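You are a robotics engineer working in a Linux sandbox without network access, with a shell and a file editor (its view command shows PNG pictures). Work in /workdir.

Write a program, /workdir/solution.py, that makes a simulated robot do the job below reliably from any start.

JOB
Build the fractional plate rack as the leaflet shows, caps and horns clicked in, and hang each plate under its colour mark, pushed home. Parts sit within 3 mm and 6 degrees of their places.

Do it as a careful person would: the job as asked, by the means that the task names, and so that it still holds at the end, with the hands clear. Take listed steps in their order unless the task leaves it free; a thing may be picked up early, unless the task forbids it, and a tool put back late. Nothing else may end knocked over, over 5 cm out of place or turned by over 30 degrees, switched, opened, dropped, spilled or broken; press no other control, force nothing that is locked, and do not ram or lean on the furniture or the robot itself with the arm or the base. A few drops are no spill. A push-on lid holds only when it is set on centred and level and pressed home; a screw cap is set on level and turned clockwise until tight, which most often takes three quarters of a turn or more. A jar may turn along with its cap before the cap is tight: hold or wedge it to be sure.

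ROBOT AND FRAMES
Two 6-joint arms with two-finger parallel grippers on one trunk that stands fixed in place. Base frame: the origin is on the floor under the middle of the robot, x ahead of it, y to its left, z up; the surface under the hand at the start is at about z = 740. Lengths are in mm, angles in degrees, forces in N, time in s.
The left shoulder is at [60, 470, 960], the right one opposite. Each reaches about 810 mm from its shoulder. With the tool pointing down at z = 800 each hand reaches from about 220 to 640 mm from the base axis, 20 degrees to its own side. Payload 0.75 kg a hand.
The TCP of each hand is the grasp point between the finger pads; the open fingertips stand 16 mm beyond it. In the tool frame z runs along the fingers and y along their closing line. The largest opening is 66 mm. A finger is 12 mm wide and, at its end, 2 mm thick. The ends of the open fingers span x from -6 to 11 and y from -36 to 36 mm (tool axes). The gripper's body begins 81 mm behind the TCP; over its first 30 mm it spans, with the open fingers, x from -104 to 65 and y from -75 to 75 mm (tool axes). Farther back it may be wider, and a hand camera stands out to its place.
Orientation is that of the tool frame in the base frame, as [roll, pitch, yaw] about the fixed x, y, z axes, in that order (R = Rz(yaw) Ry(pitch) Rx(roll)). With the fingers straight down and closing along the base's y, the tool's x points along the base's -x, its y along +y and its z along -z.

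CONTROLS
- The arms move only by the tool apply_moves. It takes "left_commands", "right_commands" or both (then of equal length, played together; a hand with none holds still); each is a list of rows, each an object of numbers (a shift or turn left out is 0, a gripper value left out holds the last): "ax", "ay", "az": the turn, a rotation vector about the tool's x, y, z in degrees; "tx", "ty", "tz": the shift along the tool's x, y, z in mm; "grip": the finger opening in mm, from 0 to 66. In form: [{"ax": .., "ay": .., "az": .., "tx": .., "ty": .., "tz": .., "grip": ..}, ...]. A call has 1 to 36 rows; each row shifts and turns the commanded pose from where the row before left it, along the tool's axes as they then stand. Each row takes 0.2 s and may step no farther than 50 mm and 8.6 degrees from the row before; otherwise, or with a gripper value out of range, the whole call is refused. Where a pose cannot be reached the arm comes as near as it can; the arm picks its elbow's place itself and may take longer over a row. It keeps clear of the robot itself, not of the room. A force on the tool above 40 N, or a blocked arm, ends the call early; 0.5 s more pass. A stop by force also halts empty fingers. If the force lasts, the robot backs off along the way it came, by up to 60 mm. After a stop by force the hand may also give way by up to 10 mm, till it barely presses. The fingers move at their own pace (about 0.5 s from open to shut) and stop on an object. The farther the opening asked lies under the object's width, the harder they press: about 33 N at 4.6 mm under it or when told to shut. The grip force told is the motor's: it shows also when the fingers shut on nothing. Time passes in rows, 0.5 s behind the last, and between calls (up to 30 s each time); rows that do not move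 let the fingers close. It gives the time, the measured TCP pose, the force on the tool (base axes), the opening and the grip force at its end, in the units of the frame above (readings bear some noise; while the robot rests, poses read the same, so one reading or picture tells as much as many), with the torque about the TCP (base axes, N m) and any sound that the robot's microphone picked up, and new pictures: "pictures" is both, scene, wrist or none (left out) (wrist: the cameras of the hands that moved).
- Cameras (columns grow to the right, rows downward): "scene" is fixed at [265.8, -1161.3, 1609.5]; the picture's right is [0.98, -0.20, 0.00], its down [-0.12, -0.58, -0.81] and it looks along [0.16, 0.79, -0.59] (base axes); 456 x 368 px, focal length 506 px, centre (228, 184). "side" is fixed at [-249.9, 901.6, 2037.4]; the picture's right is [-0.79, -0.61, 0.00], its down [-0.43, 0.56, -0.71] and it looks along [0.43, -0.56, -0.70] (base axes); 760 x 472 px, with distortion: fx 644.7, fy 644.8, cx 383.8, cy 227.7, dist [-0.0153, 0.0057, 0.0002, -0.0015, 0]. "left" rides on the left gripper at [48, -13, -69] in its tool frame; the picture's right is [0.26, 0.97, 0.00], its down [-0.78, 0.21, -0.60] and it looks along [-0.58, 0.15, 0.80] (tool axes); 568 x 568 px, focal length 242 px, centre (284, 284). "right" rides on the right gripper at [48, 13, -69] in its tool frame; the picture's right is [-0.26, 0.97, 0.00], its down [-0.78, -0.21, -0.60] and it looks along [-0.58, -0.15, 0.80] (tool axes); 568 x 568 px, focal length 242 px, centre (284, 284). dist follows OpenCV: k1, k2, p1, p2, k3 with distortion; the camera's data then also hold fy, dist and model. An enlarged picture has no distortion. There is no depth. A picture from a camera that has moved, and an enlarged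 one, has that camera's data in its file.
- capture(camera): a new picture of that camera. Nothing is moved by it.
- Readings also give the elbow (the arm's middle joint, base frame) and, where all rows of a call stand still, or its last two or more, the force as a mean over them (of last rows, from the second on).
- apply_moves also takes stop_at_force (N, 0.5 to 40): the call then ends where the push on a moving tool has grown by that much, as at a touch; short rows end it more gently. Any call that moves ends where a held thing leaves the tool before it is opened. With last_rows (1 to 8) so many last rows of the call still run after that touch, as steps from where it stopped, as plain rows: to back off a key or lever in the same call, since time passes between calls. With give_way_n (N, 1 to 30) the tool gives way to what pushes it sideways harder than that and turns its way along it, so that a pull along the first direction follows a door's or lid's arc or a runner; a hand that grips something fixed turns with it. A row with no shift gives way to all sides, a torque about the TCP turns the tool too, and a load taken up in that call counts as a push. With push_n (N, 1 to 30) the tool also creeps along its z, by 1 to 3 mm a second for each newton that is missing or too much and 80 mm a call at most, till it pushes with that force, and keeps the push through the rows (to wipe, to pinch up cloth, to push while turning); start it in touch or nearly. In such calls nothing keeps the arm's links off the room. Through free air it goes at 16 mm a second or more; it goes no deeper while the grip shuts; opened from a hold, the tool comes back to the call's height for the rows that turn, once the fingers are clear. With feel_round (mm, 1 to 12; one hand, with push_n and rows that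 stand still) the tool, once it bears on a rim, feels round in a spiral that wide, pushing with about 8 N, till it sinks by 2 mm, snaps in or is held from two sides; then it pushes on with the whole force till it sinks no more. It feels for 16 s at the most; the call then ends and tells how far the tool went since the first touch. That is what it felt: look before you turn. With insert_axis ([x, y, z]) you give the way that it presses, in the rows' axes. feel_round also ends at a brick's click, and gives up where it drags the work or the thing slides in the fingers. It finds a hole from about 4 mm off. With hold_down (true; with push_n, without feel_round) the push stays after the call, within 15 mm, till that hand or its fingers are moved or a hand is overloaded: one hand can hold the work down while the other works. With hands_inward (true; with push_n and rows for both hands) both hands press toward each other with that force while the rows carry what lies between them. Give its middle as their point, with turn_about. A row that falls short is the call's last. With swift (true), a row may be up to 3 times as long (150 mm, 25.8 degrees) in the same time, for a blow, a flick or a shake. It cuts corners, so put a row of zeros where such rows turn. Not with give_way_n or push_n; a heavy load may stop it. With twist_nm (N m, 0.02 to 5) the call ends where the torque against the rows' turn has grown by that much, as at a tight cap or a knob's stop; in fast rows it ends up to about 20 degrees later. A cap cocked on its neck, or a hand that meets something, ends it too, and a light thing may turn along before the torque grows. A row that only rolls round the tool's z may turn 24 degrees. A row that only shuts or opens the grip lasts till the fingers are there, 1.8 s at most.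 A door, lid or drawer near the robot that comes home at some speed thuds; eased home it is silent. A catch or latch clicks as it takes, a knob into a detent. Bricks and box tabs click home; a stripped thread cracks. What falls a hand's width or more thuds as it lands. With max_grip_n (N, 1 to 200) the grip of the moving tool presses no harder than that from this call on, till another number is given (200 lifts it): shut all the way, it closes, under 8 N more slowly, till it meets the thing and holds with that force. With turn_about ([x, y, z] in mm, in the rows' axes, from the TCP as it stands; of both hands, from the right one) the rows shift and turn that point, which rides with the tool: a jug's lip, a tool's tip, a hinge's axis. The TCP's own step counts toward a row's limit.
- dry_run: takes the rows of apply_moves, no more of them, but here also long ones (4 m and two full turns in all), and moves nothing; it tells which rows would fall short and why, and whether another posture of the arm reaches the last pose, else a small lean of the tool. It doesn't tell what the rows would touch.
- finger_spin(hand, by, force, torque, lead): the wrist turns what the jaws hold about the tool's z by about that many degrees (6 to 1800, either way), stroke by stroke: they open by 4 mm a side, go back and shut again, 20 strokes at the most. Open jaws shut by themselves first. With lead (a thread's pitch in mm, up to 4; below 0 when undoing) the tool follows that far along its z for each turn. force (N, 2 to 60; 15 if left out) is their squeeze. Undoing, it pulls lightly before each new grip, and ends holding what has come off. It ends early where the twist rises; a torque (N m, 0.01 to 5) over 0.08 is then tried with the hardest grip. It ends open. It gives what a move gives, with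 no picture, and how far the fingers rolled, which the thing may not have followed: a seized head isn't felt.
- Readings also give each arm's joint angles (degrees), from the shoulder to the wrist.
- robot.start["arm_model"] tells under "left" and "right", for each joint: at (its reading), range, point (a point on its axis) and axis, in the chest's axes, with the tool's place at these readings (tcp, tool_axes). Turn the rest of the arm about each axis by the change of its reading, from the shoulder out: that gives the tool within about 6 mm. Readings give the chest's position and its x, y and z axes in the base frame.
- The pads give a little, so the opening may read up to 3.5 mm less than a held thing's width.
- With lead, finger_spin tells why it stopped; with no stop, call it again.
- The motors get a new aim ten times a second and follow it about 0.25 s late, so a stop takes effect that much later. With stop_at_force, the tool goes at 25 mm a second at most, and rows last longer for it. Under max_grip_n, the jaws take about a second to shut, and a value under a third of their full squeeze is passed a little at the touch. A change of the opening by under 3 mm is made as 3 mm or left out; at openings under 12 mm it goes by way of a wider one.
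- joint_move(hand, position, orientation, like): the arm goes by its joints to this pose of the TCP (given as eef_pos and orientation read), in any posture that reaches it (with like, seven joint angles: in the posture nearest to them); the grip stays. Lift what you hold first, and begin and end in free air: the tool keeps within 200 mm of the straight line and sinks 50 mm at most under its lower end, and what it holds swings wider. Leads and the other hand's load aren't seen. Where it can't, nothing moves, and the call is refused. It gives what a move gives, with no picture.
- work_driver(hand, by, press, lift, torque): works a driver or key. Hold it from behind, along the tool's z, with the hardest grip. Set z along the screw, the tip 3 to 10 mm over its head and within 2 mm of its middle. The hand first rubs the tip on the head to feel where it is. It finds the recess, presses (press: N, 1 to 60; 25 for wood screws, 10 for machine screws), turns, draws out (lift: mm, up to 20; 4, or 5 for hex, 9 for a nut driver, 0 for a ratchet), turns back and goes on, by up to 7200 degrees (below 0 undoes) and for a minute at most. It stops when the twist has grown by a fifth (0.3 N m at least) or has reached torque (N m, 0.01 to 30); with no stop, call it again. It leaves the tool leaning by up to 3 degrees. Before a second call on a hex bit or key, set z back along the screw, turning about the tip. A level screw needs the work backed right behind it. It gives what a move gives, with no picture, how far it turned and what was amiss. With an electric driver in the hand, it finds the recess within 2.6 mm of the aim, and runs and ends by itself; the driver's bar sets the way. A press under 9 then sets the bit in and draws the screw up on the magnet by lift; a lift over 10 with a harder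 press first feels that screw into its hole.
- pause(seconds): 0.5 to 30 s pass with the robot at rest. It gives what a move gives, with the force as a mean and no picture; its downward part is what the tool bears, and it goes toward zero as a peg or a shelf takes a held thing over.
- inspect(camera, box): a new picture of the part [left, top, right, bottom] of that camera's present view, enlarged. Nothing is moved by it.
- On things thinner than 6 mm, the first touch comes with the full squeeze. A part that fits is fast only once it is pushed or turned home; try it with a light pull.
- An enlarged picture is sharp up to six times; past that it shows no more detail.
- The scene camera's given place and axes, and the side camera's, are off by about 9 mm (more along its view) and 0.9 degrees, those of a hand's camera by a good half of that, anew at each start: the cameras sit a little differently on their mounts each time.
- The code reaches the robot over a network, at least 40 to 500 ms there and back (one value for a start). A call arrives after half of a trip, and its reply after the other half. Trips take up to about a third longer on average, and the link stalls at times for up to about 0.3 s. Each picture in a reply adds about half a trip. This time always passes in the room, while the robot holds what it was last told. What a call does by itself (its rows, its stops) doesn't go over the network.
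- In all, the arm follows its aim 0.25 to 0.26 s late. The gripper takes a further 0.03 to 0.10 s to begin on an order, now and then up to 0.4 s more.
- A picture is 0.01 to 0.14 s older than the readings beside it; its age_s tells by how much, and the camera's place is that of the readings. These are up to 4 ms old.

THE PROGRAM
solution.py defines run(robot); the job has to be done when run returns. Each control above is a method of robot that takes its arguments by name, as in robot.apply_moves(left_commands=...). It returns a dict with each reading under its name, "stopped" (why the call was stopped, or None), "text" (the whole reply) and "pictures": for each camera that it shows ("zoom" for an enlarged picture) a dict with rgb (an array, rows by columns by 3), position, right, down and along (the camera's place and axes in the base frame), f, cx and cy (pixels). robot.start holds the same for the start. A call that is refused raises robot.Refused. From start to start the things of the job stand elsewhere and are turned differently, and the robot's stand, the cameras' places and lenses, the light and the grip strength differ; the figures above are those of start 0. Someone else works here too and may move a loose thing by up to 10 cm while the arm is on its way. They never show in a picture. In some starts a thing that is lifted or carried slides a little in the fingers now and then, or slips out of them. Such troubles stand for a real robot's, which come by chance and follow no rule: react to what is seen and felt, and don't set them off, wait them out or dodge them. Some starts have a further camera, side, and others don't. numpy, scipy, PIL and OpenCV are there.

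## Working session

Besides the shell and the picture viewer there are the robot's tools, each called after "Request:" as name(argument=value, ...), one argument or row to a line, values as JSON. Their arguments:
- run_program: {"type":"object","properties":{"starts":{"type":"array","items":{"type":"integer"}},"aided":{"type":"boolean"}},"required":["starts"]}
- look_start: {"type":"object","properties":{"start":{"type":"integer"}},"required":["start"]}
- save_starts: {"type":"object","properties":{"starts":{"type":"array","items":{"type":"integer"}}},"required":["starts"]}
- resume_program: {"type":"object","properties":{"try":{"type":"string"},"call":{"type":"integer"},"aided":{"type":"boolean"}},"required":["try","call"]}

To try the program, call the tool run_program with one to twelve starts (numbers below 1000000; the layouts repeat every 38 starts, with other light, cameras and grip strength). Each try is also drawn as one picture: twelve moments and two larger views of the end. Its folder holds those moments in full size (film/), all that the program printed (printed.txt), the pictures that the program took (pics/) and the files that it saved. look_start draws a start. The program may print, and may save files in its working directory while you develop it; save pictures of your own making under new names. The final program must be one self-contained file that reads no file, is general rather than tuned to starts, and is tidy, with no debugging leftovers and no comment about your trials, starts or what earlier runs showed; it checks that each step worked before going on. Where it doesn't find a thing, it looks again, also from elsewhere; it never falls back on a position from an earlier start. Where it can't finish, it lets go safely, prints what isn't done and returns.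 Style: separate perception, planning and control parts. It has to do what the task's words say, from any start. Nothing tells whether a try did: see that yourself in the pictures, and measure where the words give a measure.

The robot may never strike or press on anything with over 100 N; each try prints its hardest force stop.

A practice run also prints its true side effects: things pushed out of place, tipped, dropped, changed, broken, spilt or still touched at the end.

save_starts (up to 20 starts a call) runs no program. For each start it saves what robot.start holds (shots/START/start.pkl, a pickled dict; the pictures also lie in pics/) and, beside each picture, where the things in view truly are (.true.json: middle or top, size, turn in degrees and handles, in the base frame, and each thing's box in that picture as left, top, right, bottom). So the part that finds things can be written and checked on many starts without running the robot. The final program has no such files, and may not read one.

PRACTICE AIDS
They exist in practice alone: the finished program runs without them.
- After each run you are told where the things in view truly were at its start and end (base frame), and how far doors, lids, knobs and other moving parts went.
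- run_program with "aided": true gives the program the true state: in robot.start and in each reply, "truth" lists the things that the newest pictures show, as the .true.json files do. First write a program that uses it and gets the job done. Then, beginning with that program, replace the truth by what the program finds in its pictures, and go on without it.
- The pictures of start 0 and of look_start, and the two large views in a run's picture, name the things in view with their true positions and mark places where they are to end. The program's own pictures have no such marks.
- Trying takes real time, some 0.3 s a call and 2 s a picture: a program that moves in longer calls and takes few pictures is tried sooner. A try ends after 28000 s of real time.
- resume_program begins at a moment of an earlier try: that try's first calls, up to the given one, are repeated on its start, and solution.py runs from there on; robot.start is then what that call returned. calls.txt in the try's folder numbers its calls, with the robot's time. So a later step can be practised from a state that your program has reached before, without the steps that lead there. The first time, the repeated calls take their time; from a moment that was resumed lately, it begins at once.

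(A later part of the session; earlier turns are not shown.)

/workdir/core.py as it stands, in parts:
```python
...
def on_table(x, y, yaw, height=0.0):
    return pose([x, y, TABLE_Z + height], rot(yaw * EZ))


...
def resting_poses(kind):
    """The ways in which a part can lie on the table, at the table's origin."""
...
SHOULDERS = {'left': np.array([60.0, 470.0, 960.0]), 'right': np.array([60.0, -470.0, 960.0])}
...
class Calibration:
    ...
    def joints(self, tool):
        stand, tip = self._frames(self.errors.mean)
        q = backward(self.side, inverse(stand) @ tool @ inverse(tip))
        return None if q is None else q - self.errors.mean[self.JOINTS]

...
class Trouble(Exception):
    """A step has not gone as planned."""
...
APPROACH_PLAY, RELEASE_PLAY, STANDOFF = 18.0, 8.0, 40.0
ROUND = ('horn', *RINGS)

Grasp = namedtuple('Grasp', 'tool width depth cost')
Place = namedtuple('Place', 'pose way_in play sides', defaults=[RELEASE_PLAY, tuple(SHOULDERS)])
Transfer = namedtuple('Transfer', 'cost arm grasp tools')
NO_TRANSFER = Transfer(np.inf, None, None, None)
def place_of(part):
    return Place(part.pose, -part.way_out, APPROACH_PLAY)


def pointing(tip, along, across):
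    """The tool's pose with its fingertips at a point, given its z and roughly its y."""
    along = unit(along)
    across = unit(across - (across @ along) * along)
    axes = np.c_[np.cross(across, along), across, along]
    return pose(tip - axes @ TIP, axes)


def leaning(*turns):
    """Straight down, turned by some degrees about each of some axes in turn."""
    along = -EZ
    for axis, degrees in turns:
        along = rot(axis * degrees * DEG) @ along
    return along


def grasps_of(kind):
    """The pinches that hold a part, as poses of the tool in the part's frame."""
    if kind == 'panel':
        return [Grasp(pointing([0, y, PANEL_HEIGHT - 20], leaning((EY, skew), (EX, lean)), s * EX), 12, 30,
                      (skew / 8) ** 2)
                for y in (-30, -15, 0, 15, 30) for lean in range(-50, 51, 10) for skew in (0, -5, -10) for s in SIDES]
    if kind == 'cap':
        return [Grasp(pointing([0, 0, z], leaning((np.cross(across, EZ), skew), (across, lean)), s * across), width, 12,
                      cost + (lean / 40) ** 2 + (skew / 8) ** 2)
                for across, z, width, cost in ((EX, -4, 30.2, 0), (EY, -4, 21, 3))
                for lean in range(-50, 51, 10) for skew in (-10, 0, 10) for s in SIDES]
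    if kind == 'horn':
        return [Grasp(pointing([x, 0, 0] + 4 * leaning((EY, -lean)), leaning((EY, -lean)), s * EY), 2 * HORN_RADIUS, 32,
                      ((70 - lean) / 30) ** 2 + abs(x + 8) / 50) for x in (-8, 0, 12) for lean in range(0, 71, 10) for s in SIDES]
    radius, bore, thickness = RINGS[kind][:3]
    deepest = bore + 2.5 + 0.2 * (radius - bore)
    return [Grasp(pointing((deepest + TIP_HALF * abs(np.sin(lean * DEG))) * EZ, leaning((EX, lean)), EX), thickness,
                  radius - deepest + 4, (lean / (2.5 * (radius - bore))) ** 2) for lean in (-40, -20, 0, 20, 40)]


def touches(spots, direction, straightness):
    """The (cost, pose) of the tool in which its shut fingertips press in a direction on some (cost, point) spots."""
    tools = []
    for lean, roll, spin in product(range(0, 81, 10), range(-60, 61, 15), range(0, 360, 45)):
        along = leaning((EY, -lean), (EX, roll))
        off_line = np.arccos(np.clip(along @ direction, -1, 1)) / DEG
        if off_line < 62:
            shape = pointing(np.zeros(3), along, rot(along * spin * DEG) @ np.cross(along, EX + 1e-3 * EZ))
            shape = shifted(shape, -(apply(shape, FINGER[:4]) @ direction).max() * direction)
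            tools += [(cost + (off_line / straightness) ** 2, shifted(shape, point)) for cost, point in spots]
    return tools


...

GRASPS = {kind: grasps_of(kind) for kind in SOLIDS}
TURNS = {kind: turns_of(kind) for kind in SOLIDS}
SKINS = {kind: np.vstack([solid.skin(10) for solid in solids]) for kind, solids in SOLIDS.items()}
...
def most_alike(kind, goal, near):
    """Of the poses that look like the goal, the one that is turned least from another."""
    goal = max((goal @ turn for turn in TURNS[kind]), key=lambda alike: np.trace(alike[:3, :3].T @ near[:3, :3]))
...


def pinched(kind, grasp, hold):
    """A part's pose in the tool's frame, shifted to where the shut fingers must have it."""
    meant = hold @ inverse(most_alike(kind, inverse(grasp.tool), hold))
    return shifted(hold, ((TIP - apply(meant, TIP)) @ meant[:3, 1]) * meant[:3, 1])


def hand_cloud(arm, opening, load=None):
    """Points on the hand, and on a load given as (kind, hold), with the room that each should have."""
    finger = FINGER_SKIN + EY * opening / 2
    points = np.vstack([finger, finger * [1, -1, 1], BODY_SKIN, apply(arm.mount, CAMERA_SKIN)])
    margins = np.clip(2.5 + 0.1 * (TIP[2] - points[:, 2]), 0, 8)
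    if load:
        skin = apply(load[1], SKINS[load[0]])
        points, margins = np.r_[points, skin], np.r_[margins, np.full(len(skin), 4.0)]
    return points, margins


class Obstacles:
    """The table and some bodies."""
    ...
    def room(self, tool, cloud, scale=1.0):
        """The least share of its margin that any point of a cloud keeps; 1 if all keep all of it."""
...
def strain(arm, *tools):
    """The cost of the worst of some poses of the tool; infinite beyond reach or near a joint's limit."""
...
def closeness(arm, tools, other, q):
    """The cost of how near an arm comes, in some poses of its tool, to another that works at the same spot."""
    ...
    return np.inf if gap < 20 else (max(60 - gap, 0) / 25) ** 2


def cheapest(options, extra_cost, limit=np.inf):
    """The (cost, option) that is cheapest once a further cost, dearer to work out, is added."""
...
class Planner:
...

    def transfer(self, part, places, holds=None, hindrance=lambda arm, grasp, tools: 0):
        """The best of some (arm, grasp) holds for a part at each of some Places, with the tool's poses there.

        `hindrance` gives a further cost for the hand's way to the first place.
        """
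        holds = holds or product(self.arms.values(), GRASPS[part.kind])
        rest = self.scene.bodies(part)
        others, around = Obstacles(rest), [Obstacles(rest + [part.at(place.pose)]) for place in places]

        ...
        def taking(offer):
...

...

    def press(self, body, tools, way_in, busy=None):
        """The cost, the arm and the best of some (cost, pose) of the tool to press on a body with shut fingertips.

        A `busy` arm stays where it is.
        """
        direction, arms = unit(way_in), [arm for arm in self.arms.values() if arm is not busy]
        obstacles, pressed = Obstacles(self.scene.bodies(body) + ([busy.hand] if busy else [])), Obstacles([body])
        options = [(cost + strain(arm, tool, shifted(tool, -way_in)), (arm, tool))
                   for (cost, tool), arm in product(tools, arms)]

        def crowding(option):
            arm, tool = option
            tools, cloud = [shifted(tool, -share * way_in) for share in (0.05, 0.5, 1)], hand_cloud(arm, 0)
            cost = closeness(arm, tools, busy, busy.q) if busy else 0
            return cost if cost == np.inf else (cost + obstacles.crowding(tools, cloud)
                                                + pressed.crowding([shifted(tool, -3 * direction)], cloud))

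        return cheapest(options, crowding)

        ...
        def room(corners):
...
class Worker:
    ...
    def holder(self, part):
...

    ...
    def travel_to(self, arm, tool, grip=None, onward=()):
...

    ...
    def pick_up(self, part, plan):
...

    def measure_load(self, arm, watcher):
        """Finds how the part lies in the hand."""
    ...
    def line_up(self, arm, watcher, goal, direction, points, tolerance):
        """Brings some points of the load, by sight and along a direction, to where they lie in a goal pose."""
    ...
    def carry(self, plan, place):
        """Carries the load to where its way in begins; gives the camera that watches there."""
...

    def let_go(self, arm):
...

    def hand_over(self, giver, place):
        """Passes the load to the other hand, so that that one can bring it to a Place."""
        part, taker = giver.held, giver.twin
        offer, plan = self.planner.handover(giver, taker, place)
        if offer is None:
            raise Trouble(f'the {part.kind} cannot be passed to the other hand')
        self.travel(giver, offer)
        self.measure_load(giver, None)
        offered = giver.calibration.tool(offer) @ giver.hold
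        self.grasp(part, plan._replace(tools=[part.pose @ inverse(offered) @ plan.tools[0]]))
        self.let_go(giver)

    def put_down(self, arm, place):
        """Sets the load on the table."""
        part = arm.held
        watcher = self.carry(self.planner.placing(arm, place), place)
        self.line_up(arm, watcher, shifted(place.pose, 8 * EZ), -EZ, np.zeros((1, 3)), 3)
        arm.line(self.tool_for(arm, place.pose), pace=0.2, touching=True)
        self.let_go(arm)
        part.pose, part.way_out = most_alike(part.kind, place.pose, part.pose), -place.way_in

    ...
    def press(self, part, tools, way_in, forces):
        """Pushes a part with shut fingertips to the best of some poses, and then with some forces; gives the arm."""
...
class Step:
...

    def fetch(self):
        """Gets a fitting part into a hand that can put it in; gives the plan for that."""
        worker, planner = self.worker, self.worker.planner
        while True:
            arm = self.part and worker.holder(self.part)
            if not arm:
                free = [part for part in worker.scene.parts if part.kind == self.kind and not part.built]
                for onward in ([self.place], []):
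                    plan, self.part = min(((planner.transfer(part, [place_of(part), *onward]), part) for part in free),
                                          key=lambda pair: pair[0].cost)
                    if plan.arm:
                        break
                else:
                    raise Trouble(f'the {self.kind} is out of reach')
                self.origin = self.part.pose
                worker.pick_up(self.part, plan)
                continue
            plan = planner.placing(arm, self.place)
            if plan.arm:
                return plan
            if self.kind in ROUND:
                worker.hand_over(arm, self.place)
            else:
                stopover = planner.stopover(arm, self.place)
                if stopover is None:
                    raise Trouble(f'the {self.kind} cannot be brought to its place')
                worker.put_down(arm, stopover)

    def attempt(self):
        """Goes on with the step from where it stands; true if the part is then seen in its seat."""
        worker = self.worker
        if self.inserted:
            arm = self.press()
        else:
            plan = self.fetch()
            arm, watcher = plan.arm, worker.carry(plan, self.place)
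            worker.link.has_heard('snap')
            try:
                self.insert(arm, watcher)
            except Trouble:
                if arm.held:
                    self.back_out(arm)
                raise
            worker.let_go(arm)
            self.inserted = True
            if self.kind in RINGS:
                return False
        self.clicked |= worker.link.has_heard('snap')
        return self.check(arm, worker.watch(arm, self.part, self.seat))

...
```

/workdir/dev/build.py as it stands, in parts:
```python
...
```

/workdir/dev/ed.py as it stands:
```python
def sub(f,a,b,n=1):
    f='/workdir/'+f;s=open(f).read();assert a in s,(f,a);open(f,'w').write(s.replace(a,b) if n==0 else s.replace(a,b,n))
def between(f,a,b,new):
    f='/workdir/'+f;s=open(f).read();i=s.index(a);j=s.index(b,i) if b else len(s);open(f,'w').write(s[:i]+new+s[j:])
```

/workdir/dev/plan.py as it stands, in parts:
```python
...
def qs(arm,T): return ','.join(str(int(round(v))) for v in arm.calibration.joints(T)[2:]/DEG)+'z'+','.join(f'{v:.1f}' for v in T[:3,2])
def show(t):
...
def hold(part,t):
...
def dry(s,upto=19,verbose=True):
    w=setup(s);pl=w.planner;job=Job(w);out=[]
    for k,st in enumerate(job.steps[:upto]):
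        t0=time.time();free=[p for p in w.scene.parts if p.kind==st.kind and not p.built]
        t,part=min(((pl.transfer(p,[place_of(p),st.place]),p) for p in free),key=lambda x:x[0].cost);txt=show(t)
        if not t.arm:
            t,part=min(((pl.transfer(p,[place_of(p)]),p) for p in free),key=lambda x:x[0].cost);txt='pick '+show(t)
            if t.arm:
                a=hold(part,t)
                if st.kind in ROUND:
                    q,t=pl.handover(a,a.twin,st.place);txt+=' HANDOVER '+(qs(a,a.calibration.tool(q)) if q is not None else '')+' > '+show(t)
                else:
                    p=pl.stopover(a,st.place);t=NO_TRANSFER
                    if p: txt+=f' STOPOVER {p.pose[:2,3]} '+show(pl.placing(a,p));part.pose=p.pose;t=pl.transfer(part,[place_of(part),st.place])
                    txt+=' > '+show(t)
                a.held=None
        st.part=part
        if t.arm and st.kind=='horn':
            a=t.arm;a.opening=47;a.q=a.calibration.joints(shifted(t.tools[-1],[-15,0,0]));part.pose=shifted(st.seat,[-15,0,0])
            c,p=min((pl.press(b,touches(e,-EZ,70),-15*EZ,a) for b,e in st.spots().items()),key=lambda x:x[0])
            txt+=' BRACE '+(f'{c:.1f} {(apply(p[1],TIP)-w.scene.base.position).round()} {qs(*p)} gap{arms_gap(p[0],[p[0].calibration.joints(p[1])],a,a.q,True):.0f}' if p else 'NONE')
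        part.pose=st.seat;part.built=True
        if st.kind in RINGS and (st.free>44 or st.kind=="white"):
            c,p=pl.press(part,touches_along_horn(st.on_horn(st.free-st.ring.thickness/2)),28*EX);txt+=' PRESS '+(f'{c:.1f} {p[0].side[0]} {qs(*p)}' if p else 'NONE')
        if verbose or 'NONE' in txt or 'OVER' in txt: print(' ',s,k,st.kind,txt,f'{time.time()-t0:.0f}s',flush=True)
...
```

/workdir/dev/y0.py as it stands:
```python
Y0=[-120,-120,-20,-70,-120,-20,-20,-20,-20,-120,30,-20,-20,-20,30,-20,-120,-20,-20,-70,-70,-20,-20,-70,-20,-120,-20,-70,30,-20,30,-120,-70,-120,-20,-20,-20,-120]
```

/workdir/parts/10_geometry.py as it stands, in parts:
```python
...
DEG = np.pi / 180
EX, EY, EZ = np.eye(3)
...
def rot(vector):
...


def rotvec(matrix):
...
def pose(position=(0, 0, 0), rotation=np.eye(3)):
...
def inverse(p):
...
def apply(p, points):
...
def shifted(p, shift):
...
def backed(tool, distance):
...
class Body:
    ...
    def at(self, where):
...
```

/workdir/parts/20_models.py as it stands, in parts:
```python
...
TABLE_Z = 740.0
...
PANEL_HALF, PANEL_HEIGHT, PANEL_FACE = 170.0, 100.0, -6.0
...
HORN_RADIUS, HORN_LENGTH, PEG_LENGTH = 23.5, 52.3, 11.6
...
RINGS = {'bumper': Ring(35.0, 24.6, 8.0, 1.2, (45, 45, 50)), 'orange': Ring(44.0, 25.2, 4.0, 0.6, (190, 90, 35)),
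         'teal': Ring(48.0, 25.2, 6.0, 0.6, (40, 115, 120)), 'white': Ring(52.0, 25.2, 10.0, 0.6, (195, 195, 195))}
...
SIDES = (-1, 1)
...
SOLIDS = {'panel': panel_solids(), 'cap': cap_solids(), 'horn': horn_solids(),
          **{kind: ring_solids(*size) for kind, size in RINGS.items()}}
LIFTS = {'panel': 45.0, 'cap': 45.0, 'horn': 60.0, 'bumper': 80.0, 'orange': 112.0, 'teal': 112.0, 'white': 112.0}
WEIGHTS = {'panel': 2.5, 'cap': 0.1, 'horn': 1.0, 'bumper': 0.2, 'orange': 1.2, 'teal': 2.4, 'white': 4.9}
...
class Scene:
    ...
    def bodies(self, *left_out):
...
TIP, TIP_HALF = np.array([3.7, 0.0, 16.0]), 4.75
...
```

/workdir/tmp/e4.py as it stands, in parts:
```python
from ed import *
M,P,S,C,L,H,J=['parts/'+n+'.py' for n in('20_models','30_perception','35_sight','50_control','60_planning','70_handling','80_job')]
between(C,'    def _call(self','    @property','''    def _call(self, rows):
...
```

```bash
cd /workdir && cat > tmp/e5.py <<'EOF'
from ed import *
M,P,S,C,L,H,J=['parts/'+n+'.py' for n in('20_models','30_perception','35_sight','50_control','60_planning','70_handling','80_job')]
sub(L,"Grasp = namedtuple('Grasp', 'tool width depth cost')","Grasp = namedtuple('Grasp', 'tool width depth cost passing')")
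between(L,'def grasps_of','def touches(','''def panel_grasps():
    for y, lean, skew, s in product((-30, -15, 0, 15, 30), range(-50, 51, 10), (0, -5, -10), SIDES):
        tool = pointing([0, y, PANEL_HEIGHT - 20], leaning((EY, skew), (EX, lean)), s * EX)
        yield Grasp(tool, 12, 30, (skew / 8) ** 2, 0)


def cap_grasps():
    """Only a pinch on its legs and from above can seat a cap; the others serve to turn it over."""
    leans = [*product(range(-50, 51, 10), (-10, 0, 10)), *product((-160, -135, -110, -80, 80, 110, 135, 160), [0])]
    for (across, width), (lean, skew), s in product(((EX, 30.2), (EY, 21)), leans, SIDES):
        along = leaning((np.cross(across, EZ), skew), (across, lean))
        seats = width > 30 and abs(lean) <= 50
        yield Grasp(pointing(-4 * EZ if seats else 2 * along - 2 * EZ, along, s * across), width, 12 if seats else 20,
                    (lean / 40) ** 2 + (skew / 8) ** 2 if seats else np.inf, (skew / 8) ** 2 + (width < 30))


def horn_grasps():
    """A horn is pushed in best from behind its nose, and passed on best from near its peg."""
    for x, lean, s in product((-12, -4, 4, 14), (-90, -60, -30, *range(0, 71, 10)), SIDES):
        along = leaning((EY, -lean))
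        yield Grasp(pointing(x * EX + 4 * along, along, s * EY), 2 * HORN_RADIUS, 32,
                    ((70 - lean) / 30) ** 2 + abs(x + 8) / 50 if lean >= 0 else np.inf, (14 - x) / 5 + max(lean, 0) / 40)


def ring_grasps(radius, bore, thickness, *_):
    """A ring is hung by a pinch on its faces; one that lies flat is picked up by its wall."""
    deepest = bore + 2.5 + 0.2 * (radius - bore)
    for lean in (-40, -20, 0, 20, 40):
        tool = pointing((deepest + TIP_HALF * abs(np.sin(lean * DEG))) * EZ, leaning((EX, lean)), EX)
        cost = (lean / (2.5 * (radius - bore))) ** 2
        yield Grasp(tool, thickness, radius - deepest + 4, cost, cost)
    for skew, s in product((-10, 0, 10), SIDES):
        tool = pointing([thickness / 2 - 1.2, 0, (radius + bore) / 2], rot(skew * DEG * EY) @ EX, s * EZ)
        yield Grasp(tool, radius - bore, thickness + 4, np.inf, 3 + abs(skew) / 5)


''')
sub(L,"GRASPS = {kind: grasps_of(kind) for kind in SOLIDS}","""GRASPS = {'panel': list(panel_grasps()), 'cap': list(cap_grasps()), 'horn': list(horn_grasps()),
          **{kind: list(ring_grasps(*ring)) for kind, ring in RINGS.items()}}""")
sub(L,"""Place = namedtuple('Place', 'pose way_in play sides', defaults=[RELEASE_PLAY, tuple(SHOULDERS)])""",
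"""Place = namedtuple('Place', 'pose way_in play sides seat', defaults=[RELEASE_PLAY, tuple(SHOULDERS), True])""")
sub(L,"return Place(part.pose, -part.way_out, APPROACH_PLAY)","return Place(part.pose, -part.way_out, APPROACH_PLAY, seat=False)")
between(L,'    def transfer(self','    def press(self','''    def transfer(self, part, places, holds=None):
        """The best of some (arm, grasp) holds for a part at each of some Places, with the tool's poses there."""
        rest = self.scene.bodies(part)
        others, around = Obstacles(rest), [Obstacles(rest + [part.at(place.pose)]) for place in places]

        def options(arm, grasp, place):
            for turn in TURNS[part.kind]:
                tool = place.pose @ turn @ grasp.tool
                cost = strain(arm, tool, shifted(tool, -place.way_in), backed(tool, grasp.depth + STANDOFF))
                outward = max(tool[1, 2] * np.sign(SHOULDERS[arm.side][1]), 0)
                yield cost + pivoting(part.kind, place.pose, tool) + (outward / 0.3) ** 2, tool

        def crowding(arm, grasp, place, obstacles, tool):
            ways_in = [shifted(tool, -share * place.way_in) for share in (0.5, 1)]
            return (obstacles.crowding(approach(grasp, tool), hand_cloud(arm, min(grasp.width + place.play, 66)))
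                    + others.crowding(ways_in, hand_cloud(arm, grasp.width)))

        ways = []
        for arm, grasp in holds or product(self.arms.values(), GRASPS[part.kind]):
            cost = grasp.cost if places[-1].seat else grasp.passing
            if cost < np.inf and all(arm.side in place.sides for place in places):
                choices = [list(options(arm, grasp, place)) for place in places]
                ways.append((cost + sum(min(cost for cost, _ in each) for each in choices), cost, arm, grasp, choices))
        best = NO_TRANSFER
        for bound, cost, arm, grasp, choices in sorted(ways, key=lambda way: way[0]):
            if bound >= best.cost:
                break
            tools = []
            for place, each, obstacles in zip(places, choices, around):
                extra, tool = cheapest(each, partial(crowding, arm, grasp, place, obstacles), best.cost - cost)
                cost, tools = cost + extra, tools + [tool]
                if cost >= best.cost:
                    break
            else:
                best = Transfer(cost, arm, grasp, tools)
        return best

    def picking(self, parts, place):
        """Which of some parts to pick up, and how, so that it can be brought to a Place or else be passed on."""
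        def direct(part):
            return self.transfer(part, [place_of(part), place])

        def relayed(part):
            if part.kind in ROUND:
                return self.transfer(part, [place_of(part)])
            return self.stopover(part, place, lambda stop: self.transfer(part, [place_of(part), stop]))[1]

        for way in (direct, relayed):
            plan, part = min(((way(part), part) for part in parts), key=lambda pair: pair[0].cost)
            if plan.arm:
                return part, plan
        raise Trouble(f'the {parts[0].kind} is out of reach')

    def placing(self, arm, place):
        """How an arm can bring its load to a Place, as it lies in the hand or else as it nearly lies there."""
        lying = arm.grasp._replace(tool=inverse(arm.hold))
        plan = self.transfer(arm.held, [place], [(arm, lying)])
        return plan if plan.arm or arm.has_slid() else self.transfer(arm.held, [place], [(arm, arm.grasp)])

    def _takings(self, giver, taker, place):
        """The (cost, grasp, pose in the giver's frame) in which one hand can take the other's load on to a Place."""
        part, hand = giver.held, Obstacles([giver.hand.at(np.eye(4))])
        for grasp in GRASPS[part.kind]:
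            onward = self.transfer(part, [place], [(taker, grasp)]).cost
            shut, wide = (hand_cloud(taker, min(grasp.width + play, 66)) for play in (0, APPROACH_PLAY))
            for tool in (giver.hold @ turn @ grasp.tool for turn in TURNS[part.kind]):
                if onward < np.inf and tool[2, 2] < 0.3:
                    yield (onward + hand.crowding([tool], shut, 2) + hand.crowding(approach(grasp, tool), wide, 2.5),
                           grasp, tool)

    def handover(self, giver, taker, place):
        """The tool's pose in which one arm can offer its load, and how the other takes it from there to a Place."""
        part, toward = giver.held, np.sign(SHOULDERS[taker.side][1])
        takings = sorted(self._takings(giver, taker, place), key=lambda taking: taking[0])[:120]
        around, options = Obstacles(self.scene.bodies(part)), []
        for lean, yaw, spin in product((0, 25, 50, 75), (0, 30), range(0, 360, 30)):
            along = leaning((EX, toward * lean), (EZ, -toward * yaw))
            offer = pointing([370, -toward * 20, TABLE_Z + 210], along, rot(along * spin * DEG) @ EX)
            giving = strain(giver, offer, backed(offer, 70)) + pivoting(part.kind, offer @ giver.hold, offer)
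            for cost, grasp, tool in takings * int(giving < np.inf):
                tools = approach(grasp, offer @ tool)
                cost += giving + strain(taker, *tools[::2]) + pivoting(part.kind, offer @ giver.hold, tools[0])
                options.append((cost, (offer, grasp, tools)))

        def hindrance(option):
            offer, grasp, tools = option
            return (closeness(taker, tools, giver, giver.calibration.joints(offer))
                    + around.crowding(tools, hand_cloud(taker, 66), 4))

        cost, best = cheapest(options, hindrance)
        if best is None:
            raise Trouble(f'the {part.kind} cannot be passed to the other hand')
        return best[0], Transfer(cost, taker, best[1], best[2][:1])

    def stopover(self, part, place, bringing):
        """A Place on the table from which a part can be taken anew to another, and the plan that brings it there."""
        around, best = Obstacles(self.scene.bodies(part)), (np.inf, None, NO_TRANSFER)
        clearance = SKINS[part.kind], np.full(len(SKINS[part.kind]), 20.0)
        for rest, x, y in product(resting_poses(part.kind), (300, 340), (0, -60, 60)):
            stop = Place(on_table(x, y, 0) @ rest, -LIFTS[part.kind] * EZ, seat=False)
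            plan = bringing(stop) if around.room(shifted(stop.pose, 21 * EZ), clearance) == 1 else NO_TRANSFER
            if plan.cost < best[0]:
                onward = self.transfer(part, [stop._replace(play=APPROACH_PLAY), place]).cost
                best = min(best, (plan.cost + onward, stop, plan), key=lambda option: option[0])
                if onward < 1.5 and best[0] < 8:
                    break
        return best[1:]

''')
sub(L,'''def hand_cloud(''','''def approach(grasp, tool):
    return [backed(tool, back) for back in (0, grasp.depth, grasp.depth + STANDOFF)]


def pivoting(kind, where, tool):
    """The cost of the torque with which a part's weight turns it between the fingertips."""
    lever = apply(where, SOLIDS[kind][0].centre) - apply(tool, TIP)
    return (np.cross(lever, WEIGHTS[kind] * EZ) @ tool[:3, 1] / 70) ** 2


def hand_cloud(''')
between(L,'def pinched','def approach','''def slide(kind, grasp, hold):
    """The motion, in the tool's frame, from where a grasp means a part to lie to where it does lie."""
    return hold @ inverse(most_alike(kind, inverse(grasp.tool), hold))


def pinched(kind, grasp, hold):
    """A part's pose in the tool's frame, shifted to where the shut fingers must have it."""
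    slid = slide(kind, grasp, hold)
    return shifted(hold, ((TIP - apply(slid, TIP)) @ slid[:3, 1]) * slid[:3, 1])


def has_slid(arm):
    """Whether the load lies far from where the grasp meant it to."""
    slid = slide(arm.held.kind, arm.grasp, arm.hold)
    return np.linalg.norm(apply(slid, TIP) - TIP) > 6 or np.linalg.norm(rotvec(slid)) > 12 * DEG


''')
sub(L,'arm.has_slid()','has_slid(arm)')
between(H,'        offer, plan = self.planner.handover','        self.let_go(giver)','''        offer, plan = self.planner.handover(giver, taker, place)
        taken = inverse(offer @ giver.hold) @ plan.tools[0]
        self.travel_to(giver, offer)
        self.measure_load(giver, None)
        self.grasp(part, plan._replace(tools=[part.pose @ taken]))
''')
between(H,'    def put_down(self','        self.line_up(arm, watcher, shifted(place.pose, 8','''    def put_down(self, arm, onward):
        """Sets the load on the table, so that it can be taken anew to a Place."""
        part = arm.held
        place, plan = self.planner.stopover(part, onward, partial(self.planner.placing, arm))
        if place is None:
            raise Trouble(f'the {part.kind} cannot be brought to its place')
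        watcher = self.carry(plan, place)
''')
between(J,'    def fetch(self)','    def attempt','''    def fetch(self):
        """Gets a fitting part into a hand that can put it in; gives the plan for that."""
        worker = self.worker
        for _ in range(3):
            if not (self.part and worker.holder(self.part)):
                free = [part for part in worker.scene.parts if part.kind == self.kind and not part.built]
                self.part, plan = worker.planner.picking(free, self.place)
                self.origin = self.part.pose
                worker.pick_up(self.part, plan)
            arm = worker.holder(self.part)
            plan = worker.planner.placing(arm, self.place)
            if plan.arm:
                return plan
            (worker.hand_over if self.kind in ROUND else worker.put_down)(arm, self.place)
        raise Trouble(f'the {self.kind} cannot be brought to its place')

''')
between('dev/plan.py',"        t,part=min(((pl.transfer(p,[place_of(p),st.place])","        st.part=part","""        part,t=pl.picking(free,st.place);txt=show(t);a=hold(part,t);t=pl.placing(a,st.place)
        if not t.arm:
            try:
                if st.kind in ROUND:
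                    T,t=pl.handover(a,a.twin,st.place);txt+=' HANDOVER '+qs(a,T)+' > '+show(t);a.held=None;part.pose=T@a.hold
                    t=pl.placing(hold(part,t),st.place);t.arm.held=None
                else:
                    p,t=pl.stopover(part,st.place,partial(pl.placing,a));txt+=f' STOPOVER {p.pose[:3,3]} '+show(t);part.pose=p.pose;t=pl.transfer(part,[place_of(part),st.place])
                txt+=' > '+show(t)
            except Trouble as e: txt+=' NONE '+str(e);t=NO_TRANSFER
        a.held=None
""")
EOF
./py tmp/e5.py && ./py dev/build.py dev 19 && (UPTO=7 ./py dev/plan.py 2 10 2>&1 | cut -c1-290 & UPTO=7 ./py dev/plan.py 26 3 2>&1 | cut -c1-290 >tmp/o2; wait; cat tmp/o2)
```

```text
start 2 -20
  2 0 panel 10.2 r w12 37,37,59,-73z0.1,0.6,-0.8 80,47,41,-85z0.1,0.6,-0.8 0s
  2 1 cap 0.2 r w30 114,0,38,87z0.0,0.0,-1.0 69,0,61,-27z0.0,0.0,-1.0 STOPOVER [300.   0. 751.] 0.0 r w30 69,0,61,-27z0.0,-0.0,-1.0 > 0.1 l w30 81,-7,46,33z0.0,-0.2,-1.0 70,-9,66,59z0.0,-0.2,-1.0 1s
  2 2 cap 0.3 r w30 92,0,50,97z0.0,0.0,-1.0 70,0,72,-56z0.0,0.0,-1.0 0s
  2 3 horn 3.1 r w47 92,-11,31,25z0.3,0.0,-0.9 89,-21,44,59z0.3,0.0,-0.9 BRACE 9.7 [-68.  30.  15.] 85,-31,24,20z0.2,-0.5,-0.9 gap50 3s
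  2 4 horn 0.0 r w47 67,0,64,5z0.0,0.0,-1.0 NONE the horn cannot be passed to the other hand 3s
  2 5 horn 3.1 r w47 81,-14,38,34z0.3,0.0,-0.9 68,-13,47,60z0.3,0.2,-0.9 BRACE 6.7 [-68. 150.  13.] 100,-10,28,-79z0.2,-0.3,-1.0 gap64 3s
  2 6 bumper 0.6 r w8 117,0,46,-80z0.0,0.0,-1.0 56,37,47,-63z0.0,0.6,-0.8 PRESS 0.4 l 86,41,44,10z0.6,0.0,-0.8 0s
start 10 30
  10 0 panel 8.1 l w12 35,-37,60,72z0.1,-0.6,-0.8 79,-47,41,84z0.1,-0.6,-0.8 0s
  10 1 cap 0.0 r w30 117,0,37,-9z0.0,0.0,-1.0 69,0,61,-27z0.0,0.0,-1.0 STOPOVER [300.   0. 751.] 0.0 r w30 69,0,61,-27z0.0,0.0,-1.0 > 0.0 l w30 69,0,61,27z0.0,0.0,-1.0 72,0,71,57z0.0,0.0,-1.0 1s
  10 2 cap 0.3 r w30 104,15,41,-85z-0.0,0.2,-1.0 68,9,67,-58z0.0,0.2,-1.0 0s
  10 3 horn 2.8 r w47 93,-44,32,59z0.5,-0.2,-0.9 85,-35,44,76z0.5,0.0,-0.9 BRACE 9.8 [-68.   0.  16.] 98,-92,24,83z0.2,-0.7,-0.7 gap55 3s
  10 4 horn 0.0 r w47 67,11,63,2z0.0,0.2,-1.0 NONE the horn cannot be passed to the other hand 4s
  10 5 horn 0.3 r w47 59,33,61,0z0.0,0.5,-0.9 NONE the horn cannot be passed to the other hand 2s
  10 6 bumper 2.2 r w8 115,0,47,-74z-0.0,-0.0,-1.0 48,49,43,110z0.0,0.8,-0.6 PRESS 0.5 l 97,45,38,9z0.6,0.0,-0.8 1s
start 26 -20
  26 0 panel 11.2 r w12 36,22,59,-62z0.2,0.5,-0.9 77,26,39,-65z0.2,0.5,-0.9 0s
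  26 1 cap 0.0 r w30 92,0,50,19z0.0,0.0,-1.0 69,0,61,-27z0.0,0.0,-1.0 STOPOVER [300.   0. 751.] 0.0 r w30 69,0,61,-27z-0.0,-0.0,-1.0 > 0.1 l w30 81,-7,46,33z0.0,-0.2,-1.0 70,-9,66,59z0.0,-0.2,-1.0 1s
  26 2 cap 1.6 r w30 59,-19,37,35z0.5,-0.1,-0.9 89,35,53,-87z0.0,0.5,-0.9 0s
  26 3 horn 3.1 r w47 92,-11,31,25z0.3,0.0,-0.9 89,-21,44,59z0.3,0.0,-0.9 BRACE 9.7 [-68.  30.  15.] 85,-31,24,20z0.2,-0.5,-0.9 gap50 3s
  26 4 horn 0.0 r w47 67,0,64,5z0.0,0.0,-1.0 NONE the horn cannot be passed to the other hand 3s
  26 5 horn 3.1 r w47 81,-14,38,34z0.3,0.0,-0.9 68,-13,47,60z0.3,0.2,-0.9 BRACE 6.7 [-68. 150.  13.] 100,-10,28,-79z0.2,-0.3,-1.0 gap64 3s
  26 6 bumper 0.6 r w8 117,0,46,-80z0.0,0.0,-1.0 56,37,47,-63z0.0,0.6,-0.8 PRESS 0.4 l 86,41,44,10z0.6,0.0,-0.8 0s
start 3 -70
  3 0 panel 4.3 r w12 38,26,64,-68z0.1,0.5,-0.9 80,31,45,-73z0.1,0.5,-0.9 0s
  3 1 cap 8.0 r w30 117,72,54,-148z-0.2,0.7,-0.6 37,46,51,-67z0.0,0.8,-0.6 0s
  3 2 cap 0.5 r w30 140,7,34,16z-0.2,-0.0,-1.0 73,-9,76,-55z-0.0,-0.2,-1.0 0s
  3 3 horn 3.2 r w47 87,-12,34,28z0.3,0.0,-0.9 97,-21,39,55z0.3,0.0,-0.9 BRACE 9.2 [-68.  30.  15.] 73,-21,29,7z0.2,-0.5,-0.9 gap47 3s
  3 4 horn 0.0 r w47 68,0,63,0z0.0,0.0,-1.0 NONE the horn cannot be passed to the other hand 4s
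  3 5 horn 3.2 r w47 96,-7,29,16z0.3,0.0,-0.9 83,-13,39,59z0.3,0.2,-0.9 BRACE 6.4 [-68. 150.  13.] 91,-6,32,-87z0.2,-0.3,-1.0 gap65 2s
  3 6 bumper 0.3 r w8 117,25,51,60z0.0,0.3,-0.9 60,26,53,-57z0.0,0.5,-0.9 PRESS 0.4 l 72,38,50,13z0.6,0.0,-0.8 0s
```

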